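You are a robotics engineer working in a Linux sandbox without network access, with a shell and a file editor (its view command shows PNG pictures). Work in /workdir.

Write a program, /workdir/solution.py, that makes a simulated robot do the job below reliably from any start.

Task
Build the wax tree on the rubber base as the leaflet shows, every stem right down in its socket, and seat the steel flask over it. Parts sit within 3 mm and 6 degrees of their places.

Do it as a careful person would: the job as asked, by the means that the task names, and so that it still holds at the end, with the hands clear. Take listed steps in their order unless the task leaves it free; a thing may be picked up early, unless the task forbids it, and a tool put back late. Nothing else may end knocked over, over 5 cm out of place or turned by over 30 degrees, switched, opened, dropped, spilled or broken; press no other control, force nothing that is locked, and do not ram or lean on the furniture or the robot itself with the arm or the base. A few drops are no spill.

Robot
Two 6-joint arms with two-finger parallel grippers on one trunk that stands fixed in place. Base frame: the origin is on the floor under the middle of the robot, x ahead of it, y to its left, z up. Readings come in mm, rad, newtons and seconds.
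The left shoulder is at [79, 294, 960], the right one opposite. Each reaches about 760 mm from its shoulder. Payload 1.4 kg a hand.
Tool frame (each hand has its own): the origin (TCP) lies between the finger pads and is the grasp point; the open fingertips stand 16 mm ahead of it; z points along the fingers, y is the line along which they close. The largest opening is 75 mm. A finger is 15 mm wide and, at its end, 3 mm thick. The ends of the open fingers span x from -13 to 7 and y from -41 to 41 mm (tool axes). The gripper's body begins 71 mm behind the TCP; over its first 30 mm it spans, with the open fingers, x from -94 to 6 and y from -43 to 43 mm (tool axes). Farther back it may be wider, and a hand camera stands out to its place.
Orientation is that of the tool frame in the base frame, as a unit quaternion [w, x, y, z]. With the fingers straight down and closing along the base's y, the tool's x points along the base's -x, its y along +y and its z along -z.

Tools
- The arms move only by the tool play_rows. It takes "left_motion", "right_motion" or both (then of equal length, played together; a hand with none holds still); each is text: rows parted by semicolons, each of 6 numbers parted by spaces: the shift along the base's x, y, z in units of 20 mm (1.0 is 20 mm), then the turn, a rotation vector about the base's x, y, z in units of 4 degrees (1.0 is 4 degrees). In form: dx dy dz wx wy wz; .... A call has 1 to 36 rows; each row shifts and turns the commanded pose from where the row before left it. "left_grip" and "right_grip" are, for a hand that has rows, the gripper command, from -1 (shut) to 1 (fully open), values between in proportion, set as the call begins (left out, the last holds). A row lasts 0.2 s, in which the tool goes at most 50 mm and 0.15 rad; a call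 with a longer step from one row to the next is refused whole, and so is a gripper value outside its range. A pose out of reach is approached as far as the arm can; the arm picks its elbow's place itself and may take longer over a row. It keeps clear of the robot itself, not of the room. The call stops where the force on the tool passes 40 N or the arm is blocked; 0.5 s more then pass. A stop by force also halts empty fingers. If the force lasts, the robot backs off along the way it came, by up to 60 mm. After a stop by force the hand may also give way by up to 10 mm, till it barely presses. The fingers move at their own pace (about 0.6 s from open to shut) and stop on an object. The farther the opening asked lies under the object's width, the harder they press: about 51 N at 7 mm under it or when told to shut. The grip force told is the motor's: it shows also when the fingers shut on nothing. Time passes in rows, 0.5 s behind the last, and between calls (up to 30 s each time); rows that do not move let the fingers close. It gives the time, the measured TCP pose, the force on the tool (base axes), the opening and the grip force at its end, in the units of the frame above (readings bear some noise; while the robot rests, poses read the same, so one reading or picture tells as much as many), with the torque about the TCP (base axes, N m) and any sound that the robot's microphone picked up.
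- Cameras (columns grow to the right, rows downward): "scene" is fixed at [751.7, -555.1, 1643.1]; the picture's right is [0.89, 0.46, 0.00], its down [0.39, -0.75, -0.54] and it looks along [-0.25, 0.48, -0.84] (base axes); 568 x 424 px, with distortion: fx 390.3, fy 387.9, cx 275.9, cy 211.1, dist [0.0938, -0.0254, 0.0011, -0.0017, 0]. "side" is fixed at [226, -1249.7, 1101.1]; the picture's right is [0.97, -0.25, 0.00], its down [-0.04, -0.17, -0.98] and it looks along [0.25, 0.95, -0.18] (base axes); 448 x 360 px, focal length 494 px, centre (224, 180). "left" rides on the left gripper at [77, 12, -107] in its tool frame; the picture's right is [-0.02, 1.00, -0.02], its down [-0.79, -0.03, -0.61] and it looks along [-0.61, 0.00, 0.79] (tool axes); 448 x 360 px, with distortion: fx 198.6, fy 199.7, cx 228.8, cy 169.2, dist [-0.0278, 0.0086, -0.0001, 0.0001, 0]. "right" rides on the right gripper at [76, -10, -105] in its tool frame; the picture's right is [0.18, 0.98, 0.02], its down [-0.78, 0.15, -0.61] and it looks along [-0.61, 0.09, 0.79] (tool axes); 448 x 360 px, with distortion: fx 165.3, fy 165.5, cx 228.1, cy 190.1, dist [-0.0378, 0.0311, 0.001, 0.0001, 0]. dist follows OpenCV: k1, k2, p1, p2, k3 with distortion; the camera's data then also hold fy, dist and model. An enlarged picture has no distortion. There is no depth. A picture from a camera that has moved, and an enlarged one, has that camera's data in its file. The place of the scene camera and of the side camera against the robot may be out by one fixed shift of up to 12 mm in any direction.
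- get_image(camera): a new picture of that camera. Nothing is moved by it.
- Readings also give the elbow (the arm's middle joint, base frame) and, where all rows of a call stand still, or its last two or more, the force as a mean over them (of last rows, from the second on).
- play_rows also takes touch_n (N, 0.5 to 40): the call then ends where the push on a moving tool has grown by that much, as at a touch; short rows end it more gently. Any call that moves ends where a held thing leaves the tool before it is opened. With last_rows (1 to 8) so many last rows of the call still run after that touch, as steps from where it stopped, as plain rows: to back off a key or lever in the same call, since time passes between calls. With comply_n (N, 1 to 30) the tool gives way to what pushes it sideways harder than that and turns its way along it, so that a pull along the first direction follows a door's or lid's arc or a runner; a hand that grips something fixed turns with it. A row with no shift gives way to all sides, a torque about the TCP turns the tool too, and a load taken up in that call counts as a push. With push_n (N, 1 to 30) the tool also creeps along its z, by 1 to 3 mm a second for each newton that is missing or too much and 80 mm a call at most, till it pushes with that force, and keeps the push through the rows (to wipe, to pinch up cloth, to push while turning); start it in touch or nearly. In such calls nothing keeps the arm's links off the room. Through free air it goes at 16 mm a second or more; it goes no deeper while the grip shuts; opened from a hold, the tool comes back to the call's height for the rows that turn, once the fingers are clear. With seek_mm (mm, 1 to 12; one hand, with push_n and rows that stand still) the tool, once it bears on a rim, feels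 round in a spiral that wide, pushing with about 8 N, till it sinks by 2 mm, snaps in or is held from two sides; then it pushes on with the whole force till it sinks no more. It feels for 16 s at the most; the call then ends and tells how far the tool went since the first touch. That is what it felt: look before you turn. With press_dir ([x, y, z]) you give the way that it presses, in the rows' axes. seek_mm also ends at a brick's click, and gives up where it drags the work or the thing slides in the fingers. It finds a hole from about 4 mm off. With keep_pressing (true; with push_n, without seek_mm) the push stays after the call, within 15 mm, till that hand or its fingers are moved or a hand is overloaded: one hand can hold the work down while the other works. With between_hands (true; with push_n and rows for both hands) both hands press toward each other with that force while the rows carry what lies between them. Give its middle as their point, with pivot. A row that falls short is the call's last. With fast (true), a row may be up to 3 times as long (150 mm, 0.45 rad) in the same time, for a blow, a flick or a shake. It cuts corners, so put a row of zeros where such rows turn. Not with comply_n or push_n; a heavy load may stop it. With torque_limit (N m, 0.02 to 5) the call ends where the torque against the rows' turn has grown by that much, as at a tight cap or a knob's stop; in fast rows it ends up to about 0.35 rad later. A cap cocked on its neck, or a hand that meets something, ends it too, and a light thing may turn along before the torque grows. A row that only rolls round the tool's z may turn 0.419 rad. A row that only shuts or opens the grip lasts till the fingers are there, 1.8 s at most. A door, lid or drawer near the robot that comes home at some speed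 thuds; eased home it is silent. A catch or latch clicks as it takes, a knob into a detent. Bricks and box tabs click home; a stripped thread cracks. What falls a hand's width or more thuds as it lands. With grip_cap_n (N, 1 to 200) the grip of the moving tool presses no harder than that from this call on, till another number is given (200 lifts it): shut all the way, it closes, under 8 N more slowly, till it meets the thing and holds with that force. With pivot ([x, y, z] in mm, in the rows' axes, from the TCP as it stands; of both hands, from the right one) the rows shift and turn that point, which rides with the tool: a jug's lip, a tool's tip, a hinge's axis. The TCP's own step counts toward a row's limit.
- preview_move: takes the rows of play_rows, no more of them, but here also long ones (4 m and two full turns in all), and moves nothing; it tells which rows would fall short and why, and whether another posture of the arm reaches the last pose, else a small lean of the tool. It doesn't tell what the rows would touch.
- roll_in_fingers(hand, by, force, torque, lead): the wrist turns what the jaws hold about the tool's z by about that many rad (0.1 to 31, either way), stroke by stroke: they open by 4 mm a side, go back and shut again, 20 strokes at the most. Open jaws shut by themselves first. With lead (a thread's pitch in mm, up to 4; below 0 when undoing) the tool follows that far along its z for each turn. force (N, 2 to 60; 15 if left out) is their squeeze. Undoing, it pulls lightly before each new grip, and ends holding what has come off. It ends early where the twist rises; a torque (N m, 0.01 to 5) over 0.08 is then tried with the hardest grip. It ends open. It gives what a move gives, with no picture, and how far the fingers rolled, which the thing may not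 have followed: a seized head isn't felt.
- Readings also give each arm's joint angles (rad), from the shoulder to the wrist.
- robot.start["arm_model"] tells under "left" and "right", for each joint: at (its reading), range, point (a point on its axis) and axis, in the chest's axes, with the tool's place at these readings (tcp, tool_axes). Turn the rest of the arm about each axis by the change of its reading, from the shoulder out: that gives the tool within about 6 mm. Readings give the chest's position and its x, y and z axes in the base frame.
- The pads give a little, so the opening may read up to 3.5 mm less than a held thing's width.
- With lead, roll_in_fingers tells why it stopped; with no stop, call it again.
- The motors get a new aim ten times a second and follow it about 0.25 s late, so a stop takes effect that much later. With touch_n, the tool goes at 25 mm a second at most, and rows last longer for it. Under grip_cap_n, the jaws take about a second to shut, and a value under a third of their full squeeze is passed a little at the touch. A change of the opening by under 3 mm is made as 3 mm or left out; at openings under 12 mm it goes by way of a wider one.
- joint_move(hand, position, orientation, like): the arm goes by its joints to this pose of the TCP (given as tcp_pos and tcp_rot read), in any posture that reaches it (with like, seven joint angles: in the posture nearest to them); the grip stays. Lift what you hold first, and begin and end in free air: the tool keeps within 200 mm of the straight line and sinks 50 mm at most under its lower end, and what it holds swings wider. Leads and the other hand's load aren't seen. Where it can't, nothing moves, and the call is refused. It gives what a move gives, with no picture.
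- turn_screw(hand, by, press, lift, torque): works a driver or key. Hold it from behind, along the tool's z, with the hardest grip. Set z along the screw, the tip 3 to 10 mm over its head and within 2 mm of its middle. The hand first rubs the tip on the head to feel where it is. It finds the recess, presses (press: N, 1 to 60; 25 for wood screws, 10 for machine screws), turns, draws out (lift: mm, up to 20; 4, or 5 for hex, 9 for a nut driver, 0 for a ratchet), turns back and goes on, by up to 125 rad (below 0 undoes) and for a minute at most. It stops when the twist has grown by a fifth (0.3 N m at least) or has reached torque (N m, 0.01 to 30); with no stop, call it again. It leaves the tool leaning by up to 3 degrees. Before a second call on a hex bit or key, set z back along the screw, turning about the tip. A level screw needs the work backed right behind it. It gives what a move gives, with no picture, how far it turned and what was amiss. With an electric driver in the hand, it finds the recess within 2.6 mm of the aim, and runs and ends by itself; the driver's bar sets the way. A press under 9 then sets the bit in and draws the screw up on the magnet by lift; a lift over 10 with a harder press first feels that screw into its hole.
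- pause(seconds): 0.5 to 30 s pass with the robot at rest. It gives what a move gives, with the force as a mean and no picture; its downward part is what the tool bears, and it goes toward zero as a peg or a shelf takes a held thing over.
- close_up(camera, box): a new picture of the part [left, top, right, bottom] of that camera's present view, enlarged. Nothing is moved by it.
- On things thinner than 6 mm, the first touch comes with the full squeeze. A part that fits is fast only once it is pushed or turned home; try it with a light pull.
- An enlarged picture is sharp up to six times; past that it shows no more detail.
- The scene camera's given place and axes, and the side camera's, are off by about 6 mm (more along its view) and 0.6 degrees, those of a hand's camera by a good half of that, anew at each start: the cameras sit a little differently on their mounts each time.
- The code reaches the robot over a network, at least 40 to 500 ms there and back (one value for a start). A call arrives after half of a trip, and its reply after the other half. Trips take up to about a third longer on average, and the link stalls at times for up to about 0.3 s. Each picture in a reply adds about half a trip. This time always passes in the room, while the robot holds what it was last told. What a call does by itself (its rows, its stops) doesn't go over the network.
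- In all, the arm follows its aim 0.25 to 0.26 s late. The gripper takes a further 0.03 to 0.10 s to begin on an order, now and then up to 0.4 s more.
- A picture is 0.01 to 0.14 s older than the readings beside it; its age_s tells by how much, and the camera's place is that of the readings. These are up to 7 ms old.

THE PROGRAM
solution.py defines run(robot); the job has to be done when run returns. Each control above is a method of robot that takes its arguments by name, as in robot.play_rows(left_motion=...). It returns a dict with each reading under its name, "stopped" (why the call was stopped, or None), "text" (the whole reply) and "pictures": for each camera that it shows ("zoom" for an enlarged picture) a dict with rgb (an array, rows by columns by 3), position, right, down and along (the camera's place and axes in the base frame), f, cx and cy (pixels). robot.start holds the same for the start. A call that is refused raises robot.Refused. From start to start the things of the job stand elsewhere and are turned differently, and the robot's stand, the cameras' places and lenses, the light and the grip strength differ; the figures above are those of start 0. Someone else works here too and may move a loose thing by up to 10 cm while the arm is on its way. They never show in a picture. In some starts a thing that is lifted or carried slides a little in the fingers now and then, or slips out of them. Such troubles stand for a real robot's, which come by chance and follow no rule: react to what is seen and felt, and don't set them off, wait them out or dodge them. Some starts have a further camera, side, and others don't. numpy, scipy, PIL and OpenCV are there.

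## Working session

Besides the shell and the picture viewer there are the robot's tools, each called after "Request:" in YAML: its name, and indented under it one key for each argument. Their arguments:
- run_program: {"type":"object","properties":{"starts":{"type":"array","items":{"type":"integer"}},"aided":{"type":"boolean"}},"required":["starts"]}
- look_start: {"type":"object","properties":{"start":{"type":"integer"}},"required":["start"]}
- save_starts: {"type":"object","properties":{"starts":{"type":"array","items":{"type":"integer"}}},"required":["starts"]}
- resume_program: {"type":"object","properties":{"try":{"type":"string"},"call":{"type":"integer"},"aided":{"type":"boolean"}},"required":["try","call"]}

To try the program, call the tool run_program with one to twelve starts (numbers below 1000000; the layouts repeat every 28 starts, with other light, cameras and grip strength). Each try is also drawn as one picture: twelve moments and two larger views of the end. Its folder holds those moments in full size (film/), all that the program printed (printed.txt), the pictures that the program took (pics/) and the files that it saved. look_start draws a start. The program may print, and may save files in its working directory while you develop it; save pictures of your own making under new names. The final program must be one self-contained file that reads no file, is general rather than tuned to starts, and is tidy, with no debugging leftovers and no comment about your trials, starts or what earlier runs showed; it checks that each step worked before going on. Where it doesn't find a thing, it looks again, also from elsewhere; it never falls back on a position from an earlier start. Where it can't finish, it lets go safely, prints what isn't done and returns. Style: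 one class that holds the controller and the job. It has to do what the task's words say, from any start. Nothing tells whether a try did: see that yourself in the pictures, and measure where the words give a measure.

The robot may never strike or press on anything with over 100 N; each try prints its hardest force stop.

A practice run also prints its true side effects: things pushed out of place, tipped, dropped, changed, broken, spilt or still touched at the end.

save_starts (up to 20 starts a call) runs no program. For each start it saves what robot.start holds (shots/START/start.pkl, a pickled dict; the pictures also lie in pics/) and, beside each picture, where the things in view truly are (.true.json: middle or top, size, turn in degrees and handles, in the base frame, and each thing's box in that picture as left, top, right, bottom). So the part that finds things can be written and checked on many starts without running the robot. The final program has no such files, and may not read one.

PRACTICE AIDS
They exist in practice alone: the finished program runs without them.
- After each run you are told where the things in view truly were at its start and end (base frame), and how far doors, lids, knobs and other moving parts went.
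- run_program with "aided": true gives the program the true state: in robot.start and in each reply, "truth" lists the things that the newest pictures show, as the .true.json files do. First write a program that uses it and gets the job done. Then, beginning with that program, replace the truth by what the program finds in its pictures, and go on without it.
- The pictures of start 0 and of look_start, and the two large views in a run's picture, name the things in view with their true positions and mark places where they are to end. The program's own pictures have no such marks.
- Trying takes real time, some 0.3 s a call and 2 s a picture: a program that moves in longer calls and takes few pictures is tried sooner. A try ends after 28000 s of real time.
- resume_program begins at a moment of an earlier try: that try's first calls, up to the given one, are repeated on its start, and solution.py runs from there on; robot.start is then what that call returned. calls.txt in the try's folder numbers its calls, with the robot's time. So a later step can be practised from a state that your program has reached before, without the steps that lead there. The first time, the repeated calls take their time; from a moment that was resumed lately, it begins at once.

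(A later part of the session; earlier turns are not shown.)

```bash
cd /workdir && cat src/h_hand.py
```

```text
    # ------------------------------------------------------------ taking and letting go

    def travel(self, arm, q):
        path = self.route(arm, q, self.body(arm.other))
        if path is None:
            raise RuntimeError(f"no clear way for the {arm.name} arm")
        arm.free_trim = arm.trim
        self.follow(arm, path)

    def arrive(self, arm, poses, focus, watched, across):
        """Takes a hand to the first of the poses that it will work in, and posts the other hand to watch.

        watched lists parts and where they will be.
        """
        postures = joints(arm, np.array(poses))
        path = self.route(arm, postures[0])
        if path is None:
            raise RuntimeError(f"no clear way for the {arm.name} arm")
        scenery = self.scenery_round(focus) + self.arm_scenery(arm, postures[-1], 2.5) + [prop(thing.kind.shape, T) for thing, T in watched if thing is arm.load]
        groups = [nearest_few(apply(T, thing.kind.studs), focus) for thing, T in watched]
        distance = max([190] + [3.2 * thing.kind.shape.radius for thing, _ in watched])
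        body = bulk(arm, np.vstack([path[::3], postures]), 0, arm.width)
        self.take_post(arm.other, focus, across, distance, body, groups, scenery, apply(body.T @ arm.load.T, arm.load.kind.studs) if self.is_laden(arm) else ())
        self.travel(arm, postures[0])

    def observe(self, arm, thing, marks=(), strict=False):
        """Looks at a part with both hands' cameras, and at the parts that mark its seat.

        One of those has to show, and so has the part, unless it goes out of sight on its way
        into the seat. If strict, it has to show to the working hand unless something hides it.
        """
        before, sightings, proof = self.belief(), [], 0
        for camera in (arm.camera, arm.other.camera):
            thing.proof = 0
            sightings.append(self.look(camera, [*marks, thing]))
            proof += thing.proof
        seen = np.any(sightings, axis=0)
        if strict and not sightings[0][-1] and self.shown(arm.camera, thing) > 0.7:
            seen[-1] = False
        entering = marks and arm.load and self.misfit(thing, thing.bound_for).height < thing.bound_for.depth
        hidden = entering and not seen[-1] and all(self.shown(watcher.camera, thing) < 0.5 for watcher in self.arms)
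        lacking = [thing] * (proof < 0 or not (seen[-1] or hidden)) + list(marks[-1:]) * (not seen[:-1].any())
        if lacking:
            self.return_to(before)
            self.doubted += lacking
            self.snags.append(self.world(arm.other.camera)[:3, 3])
            raise RuntimeError(f"the {lacking[0].kind.name} is not where it was")

    def make_up(self, arm, share):
        """Aims from now on so as to make up for a share of what the joints have missed."""
        arm.trim = np.clip(arm.trim + share * (arm.goal - arm.q), -arm.errors[0] - 0.13, -arm.errors[0] + 0.13)

    def come_again(self, arm, T, run_up):
        """Backs off and comes to T anew, so that the joints stop as they did the last time."""
        q = joints(arm, T)
        self.follow(arm, [*straight_path(arm, tool_at(arm, arm.goal), tool_at(arm, q + run_up), 4), *np.linspace(q + run_up, q, 8)])
        self.note_arrival(arm, q + run_up)  # DEV

    def back_out(self, arm):
        """Leaves a tight place by the way that was noted for it."""
        way, arm.way_out = arm.way_out, None
        if way is not None:
            self.slide(arm, shift(way) @ tool_at(arm, arm.goal), 3 + np.linalg.norm(way) / 40)

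    def dock(self, arm, thing, grip):
        """Brings open fingers round a part. Gives how far they are off the grip, between the pads."""
        def off_by(height, strict=False):
            self.unsettle(thing, 0.5)
            self.observe(arm, thing, strict=strict)
            miss = difference(shift(height * Z) @ self.world(thing) @ grip.T @ shift(10 * Z), arm.T @ shift(10 * Z))
            log(f"  dock [{self.robot.n}]", height, miss[:3].round(1), (miss[3:] / DEG).round(), "F", arm.force.round())  # DEV
            return miss

        tolerance = np.r_[np.array([1.3, 1.8, 1.3]) * max(thing.kind.catch, 1 if grip.width else 1.6), np.full(3, 0.1 if grip.rough else 0.06)]
        self.snags.append(self.world(arm.camera)[:3, 3])
        miss = off_by(0, self.failures < 4) + STANDOFF * np.eye(6)[2]
        if np.any(np.abs(miss) > [20, 20, 20, 0.35, 0.35, 0.35]) or not self.has_room(arm, thing, self.world(thing) @ grip.T, grip.width, grip.opening):
            raise RuntimeError(f"the {thing.kind.name} lies otherwise than it seemed")
        hover, back = grip.hover, Z if grip.hover else -arm.T[:3, 2]
        run_up, unloaded = run_up_for(arm, self.world(thing) @ grip.T, 12 * back), arm.force
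        arm.way_out = STANDOFF * back
        self.make_up(arm, 1)
        trim, up, short = arm.trim, np.r_[arm.T[2, :3], 0, 0, 0], 0
        for attempt in range(10):
            self.come_again(arm, shift(hover * Z) @ self.world(thing) @ grip.T, run_up)
            miss, push = off_by(hover), (arm.force - unloaded) @ back
            if np.all(np.abs(miss - up * np.clip(up @ miss, -hover / 4, hover / 4)) < tolerance * (1 + 0.12 * attempt + (push > 6))):
                if hover:
                    self.slide(arm, shift(-(hover + grip.press + short + up @ miss) * Z) @ tool_at(arm, arm.goal), 2)
                    miss = off_by(0)
                    short = np.clip(up @ miss, 0, 3)
                if not hover or np.all(np.abs(miss - up * np.clip(up @ miss, -grip.press, 0)) < tolerance * [2, 1.6, 2 + grip.press * (0.25 + 0.1 * attempt), 2, 2, 2]):
                    self.snags.pop()
                    return miss
                if up @ miss > 7:
                    break
            elif push > 8 or np.linalg.norm(arm.motion[:3, :6] @ (arm.trim - trim)) > 18:
                break
            else:
                self.make_up(arm, 0.7)
        raise RuntimeError(f"the {arm.name} hand does not get round the {thing.kind.name}")

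    def grasp(self, arm, thing, grip):
        """Shuts a hand that stands off a part on it."""
        miss, arm.grip, arm.tries = self.dock(arm, thing, grip), grip, 0
        self.follow(arm, 4 * [arm.goal], **{f"{arm.name}_grip": -1.0, "grip_cap_n": thing.kind.squeeze})
        log("  closed", arm.width, self.reply[f"{arm.name}_gripper_force"])  # DEV
        if not 0.35 * grip.width < arm.width < grip.width + (7 if grip.rough or thing.kind in (BASE, FLASK) else 0.5):
            self.doubted.append(thing)
            self.release(arm)
            raise RuntimeError(f"the {arm.name} hand did not get hold of the {thing.kind.name}")
        self.assume(thing, arm, inverse(nudge(grip.T @ shift(10 * Z), miss * [1, 0, 1, 0, 1, 0]) @ shift(-10 * Z)), spread(0.3, grip.rough * np.array([4, 10, 4])))
        arm.load, thing.seat, thing.seated, thing.handled = thing, None, False, True
        self.unsettle(thing, 3)

    def approach(self, arm, thing, grip, lift):
        """Brings a hand to where it stands off a part, and the other hand to watch."""
        T = self.world(thing) @ grip.T
        log("PICK" if grip.width else "DRAW", thing.kind.name, self.middle(thing).round(), arm.name, round(grip.width, 1), inverse(grip.T)[:3, 2:].T.ravel().round(1), "pitch", round(np.arcsin(min(-T[2, 2], 1)) / DEG), *[lift.round()] * (not grip.width))  # DEV
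        self.set_opening(arm, grip.width + grip.opening)
        sight = T[:3, :3] @ unit(arm.mount[:3, 3])
        self.arrive(arm, [T @ shift(-STANDOFF * Z), shift(lift) @ T, T], apply(T, 10 * Z), [(thing, self.world(thing))], skew(sight))
        if thing.parent is self.bench and thing.kind not in (BASE, FLASK):
            self.check_turn(thing)

    def draw(self, thing, arm, hook, pull):
        """Moves a ring with the fingertips, and looks where it has got to."""
        self.approach(arm, thing, hook, pull)
        thing.handled |= not thing.rest.holder
        self.dock(arm, thing, hook)
        self.slide(arm, shift(pull) @ tool_at(arm, arm.goal), 3)
        log("  drawn", (arm.T[:3, 3] - tool_at(arm, arm.goal)[:3, 3]).round(1), arm.force.round())  # DEV
        self.back_out(arm)
        before = thing.T
        self.lose(thing)
        self.search(thing.kind)
        thing.checked = thing.found and np.dot(gap(before, thing.T), (1, 50)) > 15
        if not thing.checked:
            raise RuntimeError(f"the {thing.kind.name} did not follow the fingers")

    def is_stuck(self, arm):
        """Whether the rack has come up with a ring: then the hand feels its weight, and the stem does not show."""
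        if self.robot.pause(seconds=1)[f"{arm.name}_ft_force"][2] > -1.8:
            return False
        stem = apply(self.world(arm.load), arm.load.kind.tip + np.outer((1, 4, 7), Z))
        self.take_post(arm.other, stem[0], [X, Y], 170, None, 2 * [stem], self.scenery_round(stem[0]) + self.arm_scenery(arm, arm.q, 2.5))
        arm.load.proof = 0
        self.look(arm.other.camera, [arm.load])
        log("STUCK?", arm.load.proof)  # DEV
        return arm.load.proof < 1

    def pick(self, arm, thing, grip):
        lift, in_rack = self.lift_for(thing), self.is_in_rack(thing)
        self.approach(arm, thing, grip, lift)
        self.grasp(arm, thing, grip)
        start, arm.way_out = tool_at(arm, arm.goal), lift
        self.back_out(arm)
        if in_rack and self.is_stuck(arm):
            self.slide(arm, start, 2)
            self.lose(thing)
            self.release(arm)
            raise RuntimeError(f"the {thing.kind.name} stuck in the rack")
        if self.is_laden(arm):
            self.make_up(arm, 0.8)
            self.follow(arm, 3 * [arm.goal])
        self.observe(arm, thing)
        self.make_up(arm, 0.8)
        log("  in hand", (difference(grip.T, inverse(thing.T)) * [1, 1, 1, 57, 57, 57]).round(1))  # DEV

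    def hand_over(self, giver, offer, grip):
        taker, thing = giver.other, giver.load
        log("PASS", *self.note, grip.width, inverse(grip.T)[:3, 2:].T.ravel().round(1))  # DEV
        self.set_opening(taker, grip.width + grip.opening)
        self.arrive(giver, [tool_at(giver, offer)], apply(tool_at(giver, offer), 10 * Z), [], Z)
        self.observe(giver, thing)
        self.travel(taker, joints(taker, self.world(thing) @ grip.T @ shift(-STANDOFF * Z)))
        self.grasp(taker, thing, grip)
        taker.way_out = None
        self.release(giver)
        self.observe(taker, thing)
        log("  in hand", (difference(grip.T, inverse(thing.T)) * [1, 1, 1, 57, 57, 57]).round(1))  # DEV

    def release(self, arm):
        """Opens a hand and draws it back."""
        self.relax(arm)
        self.follow(arm, [arm.goal])
        arm.load, arm.way_out = None, -STANDOFF * arm.T[:3, 2]
        self.set_opening(arm, arm.width + min(arm.grip.opening, OPEN_TO_LEAVE))
        self.back_out(arm)

    def set_down(self, arm, seat, twin):
        """Lays what a hand holds on the bench."""
        thing, T = arm.load, self.bench.T @ seat.T @ twin
        log("SET", thing.kind.name, T[:3, 3], arm.name)  # DEV
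        self.arrive(arm, [shift(height * Z) @ T @ inverse(thing.T) for height in (25, 0)], T[:3, 3], [(thing, T)], Z)
        self.observe(arm, thing)
        for camera in (arm.camera, arm.other.camera):
            self.get_bearings(camera, 2)
        self.make_up(arm, 1)
        arm.way_out = 30 * Z
        self.slide(arm, shift(-3 * Z) @ T @ inverse(thing.T), 2.5)
        self.assume(thing, self.bench, seat.T, seat.rest.doubt / 9)
        thing.rest, thing.seat, thing.seated = seat.rest, seat, thing is self.base
        self.release(arm)
        self.observe(arm, thing)

    def put_aside(self, arm):
        """Lets what a hand holds go just over a free place of the bench, however it may come to lie."""
        thing, body = arm.load, self.body(arm)
        low = min(self.surface(thing)[:, 2].min(), hand_studs(body)[..., 2].min() - 3) - self.bench.T[2, 3]
        middle = self.middle(thing) * [1, 1, 0]
        poses = np.array([shift(spot + (2 - low) * Z) @ turn(yaw * Z) @ shift(-middle) @ arm.T
                          for spot in self.free_spots(thing, 8) for yaw in np.arange(0, 360, 15) * DEG])
        costs = self.grip_costs(arm, poses, arm.width, 0, 25 * Z, OPEN_TO_LEAVE, self.obstacles())
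        log("ASIDE", thing.kind.name, costs.min())  # DEV
        if costs.min() == np.inf:
            self.go_home(arm)
            raise RuntimeError(f"no place to put the {thing.kind.name}")
        T = poses[self.vary(costs).argmin()]
        self.arrive(arm, [shift(25 * Z) @ T, T], T[:3, 3], [], Z)
        self.slide(arm, T, 3)
        self.lose(thing)
        self.release(arm)

    # ------------------------------------------------------------ fitting

    def misfit(self, thing, seat):
        """How far a part's tip is beside and above its place in a seat, and by how much the part leans and is twisted."""
        tip = shift(thing.kind.tip)
        miss = min((difference(self.world(seat.parent) @ seat.T @ twin @ tip, self.world(thing) @ tip) for twin in thing.kind.twins),
                   key=lambda miss: miss[3:] @ miss[3:])
        return Record(aside=np.hypot(*miss[:2]), height=miss[2], lean=np.hypot(*miss[3:5]), twist=abs(miss[5]),
                      all=miss,  # DEV
                      )

    def sits_well(self, thing, grace=0):
        """Whether a part is right down in its seat and not twisted by more than a few degrees."""
        miss = self.misfit(thing, thing.seat)
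        return miss.aside < (5 if thing.kind is FLASK else 2.8) and miss.height < 2.5 and (thing.kind is FLASK or miss.twist < (3 + max(thing.refits, grace)) * DEG)

    def check_fit(self, arm, thing, seat, touched):
        hubs = [hub for hub in self.things if hub.kind is HUB and hub.seated]
        self.unsettle(thing, touched)
        self.unsettle(seat.parent, touched)
        self.observe(arm, thing, (hubs or [self.base]) * (thing.kind is HUB) + [seat.parent])
        self.note_fit(arm, thing, seat)  # DEV
        return self.misfit(thing, seat)

    def insert(self, arm, seat, twin):
        """Brings what a hand holds over a seat and down into it. Lets go only once it is seen to be in."""
        thing, kind = arm.load, arm.load.kind
        log("INSERT", kind.name, arm.name, (self.world(seat.parent) @ seat.T)[:3, 2])  # DEV

        def tool(height):
            return self.world(seat.parent) @ seat.T @ twin @ shift(height * Z) @ inverse(thing.T)

        mouth = tool(seat.depth) @ thing.T
        focus, axis = apply(mouth, kind.tip), mouth[:3, 2]
        across = unit(np.cross(axis, (tool(seat.depth) @ arm.mount)[:3, 3] - focus))
        watched = [(thing, tool(height) @ thing.T) for height in {seat.depth, seat.clear}] + [(seat.parent, self.world(seat.parent))]
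        self.arrive(arm, [tool(seat.clear + 22), tool(0), tool(seat.depth)], focus, watched, across)
        self.check_fit(arm, thing, seat, 0.5)
        self.make_up(arm, 1)
        if not self.line_up(arm, seat, tool):
            self.base.checked, arm.tries = False, arm.tries + 1
            raise RuntimeError(f"the {kind.name} does not go in")
        self.attach(thing, seat.parent)
        thing.seat, thing.checked = seat, False
        self.release(arm)
        self.check_fit(arm, thing, seat, 2)
        thing.seated = self.sits_well(thing)
        if not thing.seated:
            thing.refits += 1
            raise RuntimeError(f"the {kind.name} sits badly")

    def line_up(self, arm, seat, tool):
        """Comes to a seat's mouth again and again till the part is right over it, then pushes it home. Tells whether it went in."""
        thing, axis = arm.load, self.world(seat)[:3, 2]
        height, run_up, held_off = seat.clear + 2, run_up_for(arm, tool(seat.depth), 12 * axis), 0
        for attempt in range(18):
            arm.way_out = (seat.clear + 22 - height) * axis
            self.come_again(arm, tool(height), run_up)
            miss = self.check_fit(arm, thing, seat, 0.2)
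            held_off = (held_off + 1) * (miss.height > height + 4)
            if held_off > 2 or not self.has_room(arm, thing, tool(0), arm.width, 0, slack=2.5):
                break
            if height > seat.depth + 2 and miss.aside < 4:
                height = max(height - 28, seat.depth + 2)
            elif miss.aside < thing.kind.catch * (0.8 + 0.03 * attempt) and miss.lean < 3 * DEG and not held_off:
                if self.push_home(arm, seat, tool):
                    return True
                continue
            self.make_up(arm, 0.6)
        return False

    def push_home(self, arm, seat, tool):
        """Pushes a part that hovers over its seat down, circling where it catches. Draws it out again if that fails or the seat gives way."""
        thing, place = arm.load, self.world(seat)
        axis, miss, stuck, stalls = place[:3, 2], self.misfit(thing, seat), False, 0
        aim = seat.depth - 5.5
        T = shift((aim - miss.height) * axis) @ tool_at(arm, arm.goal)
        while stalls < 3 and max(miss.aside, gap(place, self.world(seat))[0] - 1) < 1.5 + thing.kind.catch:
            arm.way_out = (seat.clear + 22 - aim) * axis
            self.slide(arm, T, 1.8 if aim > seat.depth - 12 else 3)
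            if stuck:
                self.wiggle(arm, self.world(thing), 1.5 + 0.7 * stalls, (1 if thing.kind in TIERS else 4 + 1.5 * stalls) * DEG)
            before, miss = miss, self.check_fit(arm, thing, seat, 1 + stuck)
            if aim < 0 and miss.height < 1.5 + 0.4 * stalls:
                return True
            stuck = miss.height > max(aim + 2.5, 1.5)
            stalls += stuck and miss.height > before.height - 1.5
            aim = max(miss.height - (3.5 + stalls if stuck else 5 if miss.height > seat.depth - 4.5 else 20), -2 - stalls)
            T = tool(aim)
            if thing.kind is SPRUE:  # the bare base may slide, and only a straight push gets past its rubber lip
                T = pressing(arm, tool(miss.height - 2), self.world(thing)[:3, 3], -(1.2 + stalls) * axis) if stuck else T
                place = self.world(seat)
        self.slide(arm, tool(seat.depth + 5), 3)
        return False
```

```bash
cd /workdir && cat src/e_belief.py src/g_move.py
```

```text
# ---------------------------------------------------------------- the robot at work

class WaxTreeBuilder:
    """Builds the wax tree. One Kalman filter holds where the cameras, the hands and all parts are."""

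    def __init__(self, robot):
        self.robot, self.frames, self.doubt = robot, [], np.zeros((0, 0))
        self.random = np.random.default_rng(0)
        self.bench = self.add_frame(Record(), None, shift(BENCH_HEIGHT * Z), spread((0, 0, 30), (0.05, 0.05, 0)))
        self.arms = [self.add_arm(name) for name in ("left", "right")]
        self.arms[0].other, self.arms[1].other = self.arms[::-1]
        self.fixed_cameras = [self.add_camera(name, None, camera_pose(picture), spread(10, 0.6))
                              for name, picture in sorted(robot.start["pictures"].items()) if name in ("scene", "side")]
        self.things = [self.add_frame(Record(kind=kind, found=False, sure=False, checked=False, handled=False, seat=None, seated=False, refits=0),
                                      self.bench, pose(), spread(0, 0)) for kind in PARTS]
        self.base = self.things[0]
        self.mistakes = []  # what looked like a part from one side only
        self.snags = []  # where the hands' cameras were when a step failed
        self.woodwork = []  # the holders, which may hide the base's edge also when they are empty
        self.bare = np.zeros(BENCH_GRID.shape[:2], int)  # how many pictures showed the bench there
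        self.clutter = self.unseen = np.full(self.bare.shape, LEVELS[-1])  # how tall an unknown thing there might be
        self.doubted, self.surveyed, self.troubled, self.failures = [], False, False, 0
        self.take_readings(robot.start)

    # ------------------------------------------------------------ what is where

    def add_frame(self, frame, parent, T, doubt):
        frame.parent, frame.T, frame.motion = parent, T, np.eye(6)
        frame.slot = slice(len(self.doubt), len(self.doubt) + len(doubt))
        self.doubt = block_diag(self.doubt, doubt)
        self.frames.append(frame)
        return frame

    def add_camera(self, name, parent, T, doubt):
        return self.add_frame(Record(name=name, lens=lens_of(self.robot.start["pictures"][name])), parent, T, doubt)

    def add_arm(self, name):
        """An arm's joints differ from their readings by a slowly changing offset and by their play."""
        arm = describe_arm(name, self.robot.start)
        arm.sent = tool_pose(self.robot.start, name)
        arm.read = arm.goal = arm.home = joints(arm, arm.sent)
        arm.errors, arm.trim, arm.lead, arm.friction = np.zeros((2, 6)), np.zeros(6), np.zeros(6), np.zeros(6)
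        arm.load, arm.grip, arm.way_out, arm.tries = None, None, None, 0
        self.add_frame(arm, None, arm.sent, np.diag(np.r_[JOINT_OFFSET, JOINT_PLAY] ** 2))
        arm.camera = self.add_camera(name, arm, arm.mount, spread(3, 0.4))
        arm.lookouts = lookouts(arm, self.random)
        return arm

    def take_readings(self, reply):
        for arm in self.arms:
            read = joints(arm, tool_pose(reply, arm.name))
            moved = np.abs(read - arm.read)
            kept = np.r_[np.ones(6), np.full(6, np.exp(-moved.max() / 0.02))]
            arm.errors *= kept.reshape(2, 6)
            self.fade(arm, kept, np.diag(np.r_[JOINT_DRIFT ** 2 * moved.max(), JOINT_PLAY ** 2 * (1 - kept[6:] ** 2)]))
            arm.read, arm.width, arm.force = read, reply[f"{arm.name}_gripper_width"], np.array(reply[f"{arm.name}_ft_force"])
            self.refresh(arm)

    def refresh(self, arm):
        arm.q, arm.limits = arm.read + arm.errors.sum(0), arm.ends + arm.errors[0]
        arm.limits[0, 2] = max(arm.limits[0, 2], arm.ends[0, 2])
        arm.T, arm.motion = tool_at(arm, arm.q), np.tile(tool_motion(arm, arm.q), 2)

    def world(self, frame):
        return frame.T if frame.parent is None else self.world(frame.parent) @ frame.T

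    def sensitivity(self, frame):
        """How a frame is nudged by each entry of the filter's state."""
        J = np.zeros((6, len(self.doubt)))
        J[:, frame.slot] = frame.motion
        return J if frame.parent is None else J + adjoint(inverse(frame.T)) @ self.sensitivity(frame.parent)

    def relation(self, frame, to):
        T = inverse(self.world(to)) @ self.world(frame)
        return T, self.sensitivity(frame) - adjoint(inverse(T)) @ self.sensitivity(to)

    def loosen(self, frame, doubt):
        self.doubt[frame.slot, frame.slot] += doubt

    def attach(self, thing, parent):
        """From now on a thing moves with another frame."""
        thing.T, J = self.relation(thing, parent)
        thing.parent = parent
        self.doubt[thing.slot] = J @ self.doubt
        self.doubt[:, thing.slot] = self.doubt @ J.T

    def relabel(self, thing, T):
        """Turns the frame of a thing that has nothing attached to it."""
        thing.T = thing.T @ T
        self.doubt[thing.slot] = adjoint(inverse(T)) @ self.doubt[thing.slot]
        self.doubt[:, thing.slot] = self.doubt[:, thing.slot] @ adjoint(inverse(T)).T

    def fade(self, frame, kept, doubt):
        """Keeps only a share of what is known of a frame's small errors, and makes up for that with fresh doubt."""
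        self.doubt[frame.slot] *= kept[:, None]
        self.doubt[:, frame.slot] *= kept
        self.loosen(frame, doubt)

    def unsettle(self, thing, amount=1.0):
        """Allows for a thing, and all that carries it, having been moved by a touch."""
        if thing.parent is self.bench:
            loose = thing.rest.wobble >= 1
            self.loosen(thing, amount ** 2 * spread((0.8, 0.8, 0.1 * loose), (0.6 * loose, 0.6 * loose, 40 / thing.kind.shape.radius), thing.T))
        elif thing.parent in self.arms:
            lever = adjoint(inverse(thing.T) @ shift(8 * Z))
            self.loosen(thing, amount ** 2 * lever @ spread((0.4, 0.15, 0.4), (0.6, 1.5, 0.6)) @ lever.T)
        elif thing.seated and thing.kind.play is not None:
            kept, place = np.exp(-amount ** 2 / 4), min(thing.seat.T @ thing.kind.twins, key=lambda T: gap(T, thing.T)[1])
            thing.T = nudge(place, kept * difference(place, thing.T))
            self.fade(thing, np.full(6, kept), (1 - kept ** 2) * thing.kind.play)
        else:
            lever = adjoint(shift(thing.kind.tip + 4 * Z))
            self.loosen(thing, amount ** 2 * lever @ spread((0.2, 0.2, 0.5), (1.5, 2.5, 1.2) if thing.kind in TIERS else 0.5) @ lever.T)
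        if thing.parent in self.things:
            self.unsettle(thing.parent, amount)

    def assume(self, thing, parent, T, doubt):
        """Forgets where a thing was and starts from a guess."""
        thing.parent, thing.T = parent, T
        self.doubt[thing.slot] = self.doubt[:, thing.slot] = 0
        self.loosen(thing, doubt)

    def learn(self, J, noise, info, pull):
        """Takes a measured pose, in information form, into the filter. J is its sensitivity."""
        cross = self.doubt @ J.T
        gain = cross @ np.linalg.inv(np.eye(6) + info @ (J @ cross + noise))
        change = gain @ pull
        self.doubt -= gain @ info @ cross.T
        self.doubt = (self.doubt + self.doubt.T) / 2
        for frame in self.frames:
            if hasattr(frame, "errors"):
                frame.errors += change[frame.slot].reshape(2, 6)
                self.refresh(frame)
            else:
                frame.T = nudge(frame.T, change[frame.slot])

    def belief(self):
        return self.doubt.copy(), [frame.T for frame in self.frames], [arm.errors.copy() for arm in self.arms], [thing.sure for thing in self.things]

    def return_to(self, belief):
        self.doubt = belief[0].copy()
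        for frames, key, values in zip((self.frames, self.arms, self.things), ("T", "errors", "sure"), belief[1:]):
            for frame, value in zip(frames, values):
                setattr(frame, key, copy.copy(value))
        for arm in self.arms:
            self.refresh(arm)

    def lose(self, thing):
        if thing.found and not thing.sure:
            self.mistakes.append(Record(kind=thing.kind, witness=thing.witness, place=self.middle(thing)))
        thing.found = thing.sure = thing.checked = thing.seated = False
        thing.seat = None
        for arm in self.arms:
            arm.load = None if arm.load is thing else arm.load

    def surface(self, thing):
        return apply(self.world(thing), thing.kind.studs)

    def middle(self, thing):
        return apply(self.world(thing), thing.kind.shape.middle)

    def carried_by(self, frame):
        """The parts that sit on a frame, and those that sit on them."""
        return [part for thing in self.known() if thing.parent is frame for part in [thing] + self.carried_by(thing)]

    def is_in_rack(self, thing):
        return thing.parent is self.bench and thing.rest.holder == RACK_HEIGHT

    def known(self, *but):
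        return [thing for thing in self.things if thing.found and thing not in but]

    # ------------------------------------------------------------ keeping clear

    def body(self, arm):
        return bulk(arm, arm.q, 0, arm.width)

    def is_laden(self, arm):
        """Whether an arm carries something that makes it sag and has to stay upright."""
        return bool(arm.load) and arm.load.kind in (BASE, FLASK)

    def obstacles(self, *but):
        """Points on all that stands on the bench, part by part."""
        return [self.surface(thing) for thing in self.known(*but, *[arm.load for arm in self.arms])]

    def headroom(self, points):
        """Height of points over the bench and the holders."""
        tops = self.clutter[cells(points)]
        return points[..., 2] - self.bench.T[2, 3] - np.where(tops < LEVELS[2], tops, RACK_HEIGHT)

    def dip(self, points, radii=0):
        """How deep each set of points reaches into room where something might stand. Few things are tall, so it counts less high up."""
        height = points[..., 2] - self.bench.T[2, 3]
        return ((self.clutter[cells(points)] + radii - height) * np.minimum(np.exp(1 - height / 90), 1)).max(-1, initial=0)

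    def clearance(self, body, obstacles, rival=None):
        """For each posture of an arm: its distance from what is known, and how deep it dips into what is not."""
        hand = hand_studs(body)
        room = np.minimum((self.headroom(hand) + GRAZE).min(1), (self.headroom(body.balls) - body.radii).min(1) - 3)
        room = np.minimum(room, trunk_distance(body))
        if rival:
            room = np.minimum(room, arms_distance(body, rival))
            obstacles = obstacles + list(hand_studs(rival))
        for points in obstacles:
            middle = points.mean(0)
            near = hand_distance(body, [middle])[:, 0] < np.linalg.norm(points - middle, axis=1).max() + np.where(room > 0, 30, -np.inf)
            room[near] = np.minimum(room[near], hand_distance(body, points, near).min(1))
        if obstacles:
            room = np.minimum(room, arm_distance(body, np.vstack(obstacles)) - 5)
        return room, np.maximum(self.dip(hand[:, GRAZE == 0]), self.dip(body.balls, body.radii))

    def route(self, arm, q, rival=None):
        """A clear path to a posture, or None. If no plain way is clear, ways that swerve at random are tried."""
        obstacles, best = self.obstacles(), (np.inf, None)
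        nearest = KDTree(np.vstack(obstacles + (list(hand_studs(rival)) if rival else []) + [np.zeros(3)]))
        for swerve, height, drawn_in in itertools.product(np.linspace(0, 0.3, 1 if self.is_laden(arm) else 10), (0, 70, 120, 180, 250, 330), (0, 90, 250)):
            if drawn_in and best[0] < 25 or swerve and best[0] < np.inf:
                continue
            vias = [raised(arm, end + self.random.normal(0, swerve, 6), self.bench.T[2, 3] + height, drawn_in) for end in (arm.goal, q)]
            path = eased_path(arm, [arm.goal, *vias, q], TRAVEL_PACE)
            body = bulk(arm, path, arm.width, arm.width)
            room, dip = self.clearance(body, obstacles, rival)
            low = apply(body.T @ arm.load.T, arm.load.kind.studs) if arm.load else apply(body.T, [16 * Z])
            if arm.load:
                room = np.minimum(room, np.minimum(nearest.query(low, distance_upper_bound=60)[0] - (18 if self.is_laden(arm) else 4), self.headroom(low)).min(1))
            dip = np.maximum(dip, self.dip(low))
            cost = 0.1 * len(path) + np.sum(np.maximum(1 - room / 28, 0) ** 2) * 8 + dip.sum() / 15
            if room[-1] < -1.5 and not height + drawn_in + swerve: log("  END", room[-1].round(1), self.clearance(body, [])[0][-1].round(1), self.clearance(body, obstacles)[0][-1].round(1), rival and arms_distance(body, rival)[-1].round(1))  # DEV
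            if room.min() > min(8, room[0] - 1.5, max(room[-1], -14 * self.is_laden(arm)) - 1.5) and cost < best[0]:
                best = cost, path
        return best[1]

    # ------------------------------------------------------------ moving

    def play(self, arm, aims, **options):
        """Sends postures as rows. The robot rounds each row, so the sum of what was sent is kept."""
        rows = []
        for T in tool_at(arm, np.array(aims)):
            distance, angle = gap(arm.sent, T)
            for left in range(int(max(distance / 48, angle / 0.145)) + 1, 0, -1):
                step, spin = np.round((T[:3, 3] - arm.sent[:3, 3]) / left, 1), np.round(rotvec(T @ inverse(arm.sent)) / left, 3)
                arm.sent = pose((turn(spin) @ arm.sent)[:3, :3], arm.sent[:3, 3] + step)
                rows.append(" ".join(f"{value:.6f}" for value in np.r_[step / 20, spin / (4 * DEG)]))
        for first in range(0, len(rows), 36):
            reply = self.robot.play_rows(**{f"{arm.name}_motion": ";".join(rows[first:first + 36])}, **options)
            self.take_readings(reply)
            self.reply = reply  # DEV
            reason = reply["stopped"] or next((value for key, value in reply.items() if "out of reach" in key), None)
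            if reason:
                self.start_afresh(arm, reply)
                raise RuntimeError(f"the {arm.name} arm was stopped: {reason}")

    def start_afresh(self, arm, reply):
        """After a stop it is unknown how far the command had got, so it is set to where the arm is."""
        arm.sent = tool_pose(reply, arm.name)
        with contextlib.suppress(self.robot.Refused):
            self.take_readings(self.robot.joint_move(hand=arm.name, position=reply[f"{arm.name}_tcp_pos"], orientation=reply[f"{arm.name}_tcp_rot"],
                                                     like=reply[f"{arm.name}_joint angles"]))
        self.relax(arm)

    def relax(self, arm):
        """Makes the place where an arm has come to rest its goal, so that it presses on nothing."""
        arm.goal, arm.trim, arm.lead = arm.q, arm.read - arm.q, np.zeros(6)

    def follow(self, arm, postures, **options):
        """Moves through postures, one a row, leading each joint by as much as its friction holds it back."""
        if overreach(arm, np.array(postures)) > max(0.07, overreach(arm, arm.goal) + 0.03):
            raise RuntimeError(f"the {arm.name} arm does not reach that far")
        aims = []
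        for q in postures:
            friction = arm.friction * [1, stretch(arm, q) / stretch(arm, arm.home), 1, 1, 1, 1]
            arm.lead, arm.goal = np.clip(arm.lead + 4 * (q - arm.goal), -friction, friction), q
            aims.append(np.clip(q + arm.lead + arm.trim, arm.ends[0] + 0.015, arm.ends[1] - 0.015))
        self.play(arm, aims + aims[-1:], **options)

    def slide(self, arm, T, pace=4.0):
        self.follow(arm, straight_path(arm, tool_at(arm, arm.goal), T, pace))

    def wiggle(self, arm, about, radius, twist):
        """Spirals the tool out and in again round the z of a frame, twisting to and fro about it."""
        T, share = tool_at(arm, arm.goal), np.linspace(0, 1, 30)
        waves = np.sin(np.pi * share) ** 0.5 * np.array([np.cos(8 * np.pi * share), np.sin(8 * np.pi * share), np.sin(6 * np.pi * share)])
        self.follow(arm, [joints(arm, nudge(about, np.r_[radius * x, radius * y, 0, 0, 0, twist * z]) @ inverse(about) @ T) for x, y, z in waves.T])

    def set_opening(self, arm, width):
        self.follow(arm, [arm.goal], **{f"{arm.name}_grip": float(np.clip(width / 37.5 - 1, -1, 1))})

    def measure_friction(self, arm):
        """Comes to one posture from both sides: half the difference is what each joint's friction holds back."""
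        centre, stops = arm.goal, []
        for side in (1, -1, 1, -1):
            self.follow(arm, [centre + side * share * np.array([0.05, -0.05, 0.06, -0.06, -0.06, 0.06]) for share in (0.5, 1, 1, *np.linspace(1, 0, 8))])
            stops.append(side * arm.read)
        arm.friction = np.abs(np.mean(stops, axis=0))

    def take_post(self, arm, focus, across, distance=190, rival=None, groups=(), scenery=(), loads=()):
        """Moves a hand, clear of the other arm and of where its load will be, to where its camera has a good view of a point.

        Each group of points should show among the scenery, best when seen along across: a direction, or the axes of a plane.
        """
        q, eye = np.vstack([arm.goal, arm.lookouts.q]), np.concatenate([[self.world(arm.camera)], arm.lookouts.eye])
        seen = apply(inverse(eye), focus + 30 * np.vstack([np.eye(3), -np.eye(3)]))
        own = [prop(shape, pose()) for shape in (fingers(arm.width), fingers(0), PALM_SHAPE)] + [prop(thing.kind.shape, thing.T) for thing in self.carried_by(arm)]
        own = np.vstack([apply(inverse(arm.mount) @ item.T, item.shape.points)[item.shape.faces] for item in own])
        sees = in_view(arm.camera.lens, seen, 0.03).all(1)
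        sees[sees] = (first_hits(own, seen[sees].reshape(-1, 3)).reshape(-1, 6) == 0).all(1)
        sight = eye[:, :3, 3] - focus
        cost = np.abs(np.linalg.norm(sight, axis=1) - distance) / 130 + 12 * ~sees + 0.5 * np.abs(q - arm.goal) @ [1, 1, 0.6, 0.3, 0.3, 0.2]
        cost += 4 * (1 - np.linalg.norm(unit(sight) @ np.atleast_2d(across).T, axis=1))
        cost = self.vary(cost + self.snag_costs(eye) * (self.failures > 0))
        cost[0] -= 1
        shortlist = np.r_[np.argsort(cost)[:250], np.argsort(cost)[250::40]]
        room, dip = self.clearance(bulk(arm, q[shortlist], 0, 75), [*self.obstacles(), *loads], rival or self.body(arm.other))
        shortlist, cost = shortlist[room > 25], (cost[shortlist] + dip / 1.5 + 30 / np.maximum(room, 1))[room > 25]
        for points in groups:
            framed = in_view(arm.camera.lens, apply(inverse(eye[shortlist]), points), 0.05).mean(1)
            cost += 5 * (2 - framed - visible_share(points, eye[shortlist, :3, 3], scenery))
        for index in shortlist[np.argsort(cost)[:6]]:
            if index == 0:
                return
            path = self.route(arm, q[index], self.body(arm.other))
            if path is not None:
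                arm.trim = -arm.errors[0]
                return self.follow(arm, path)
        raise RuntimeError(f"the {arm.name} arm finds no way to make room")
```

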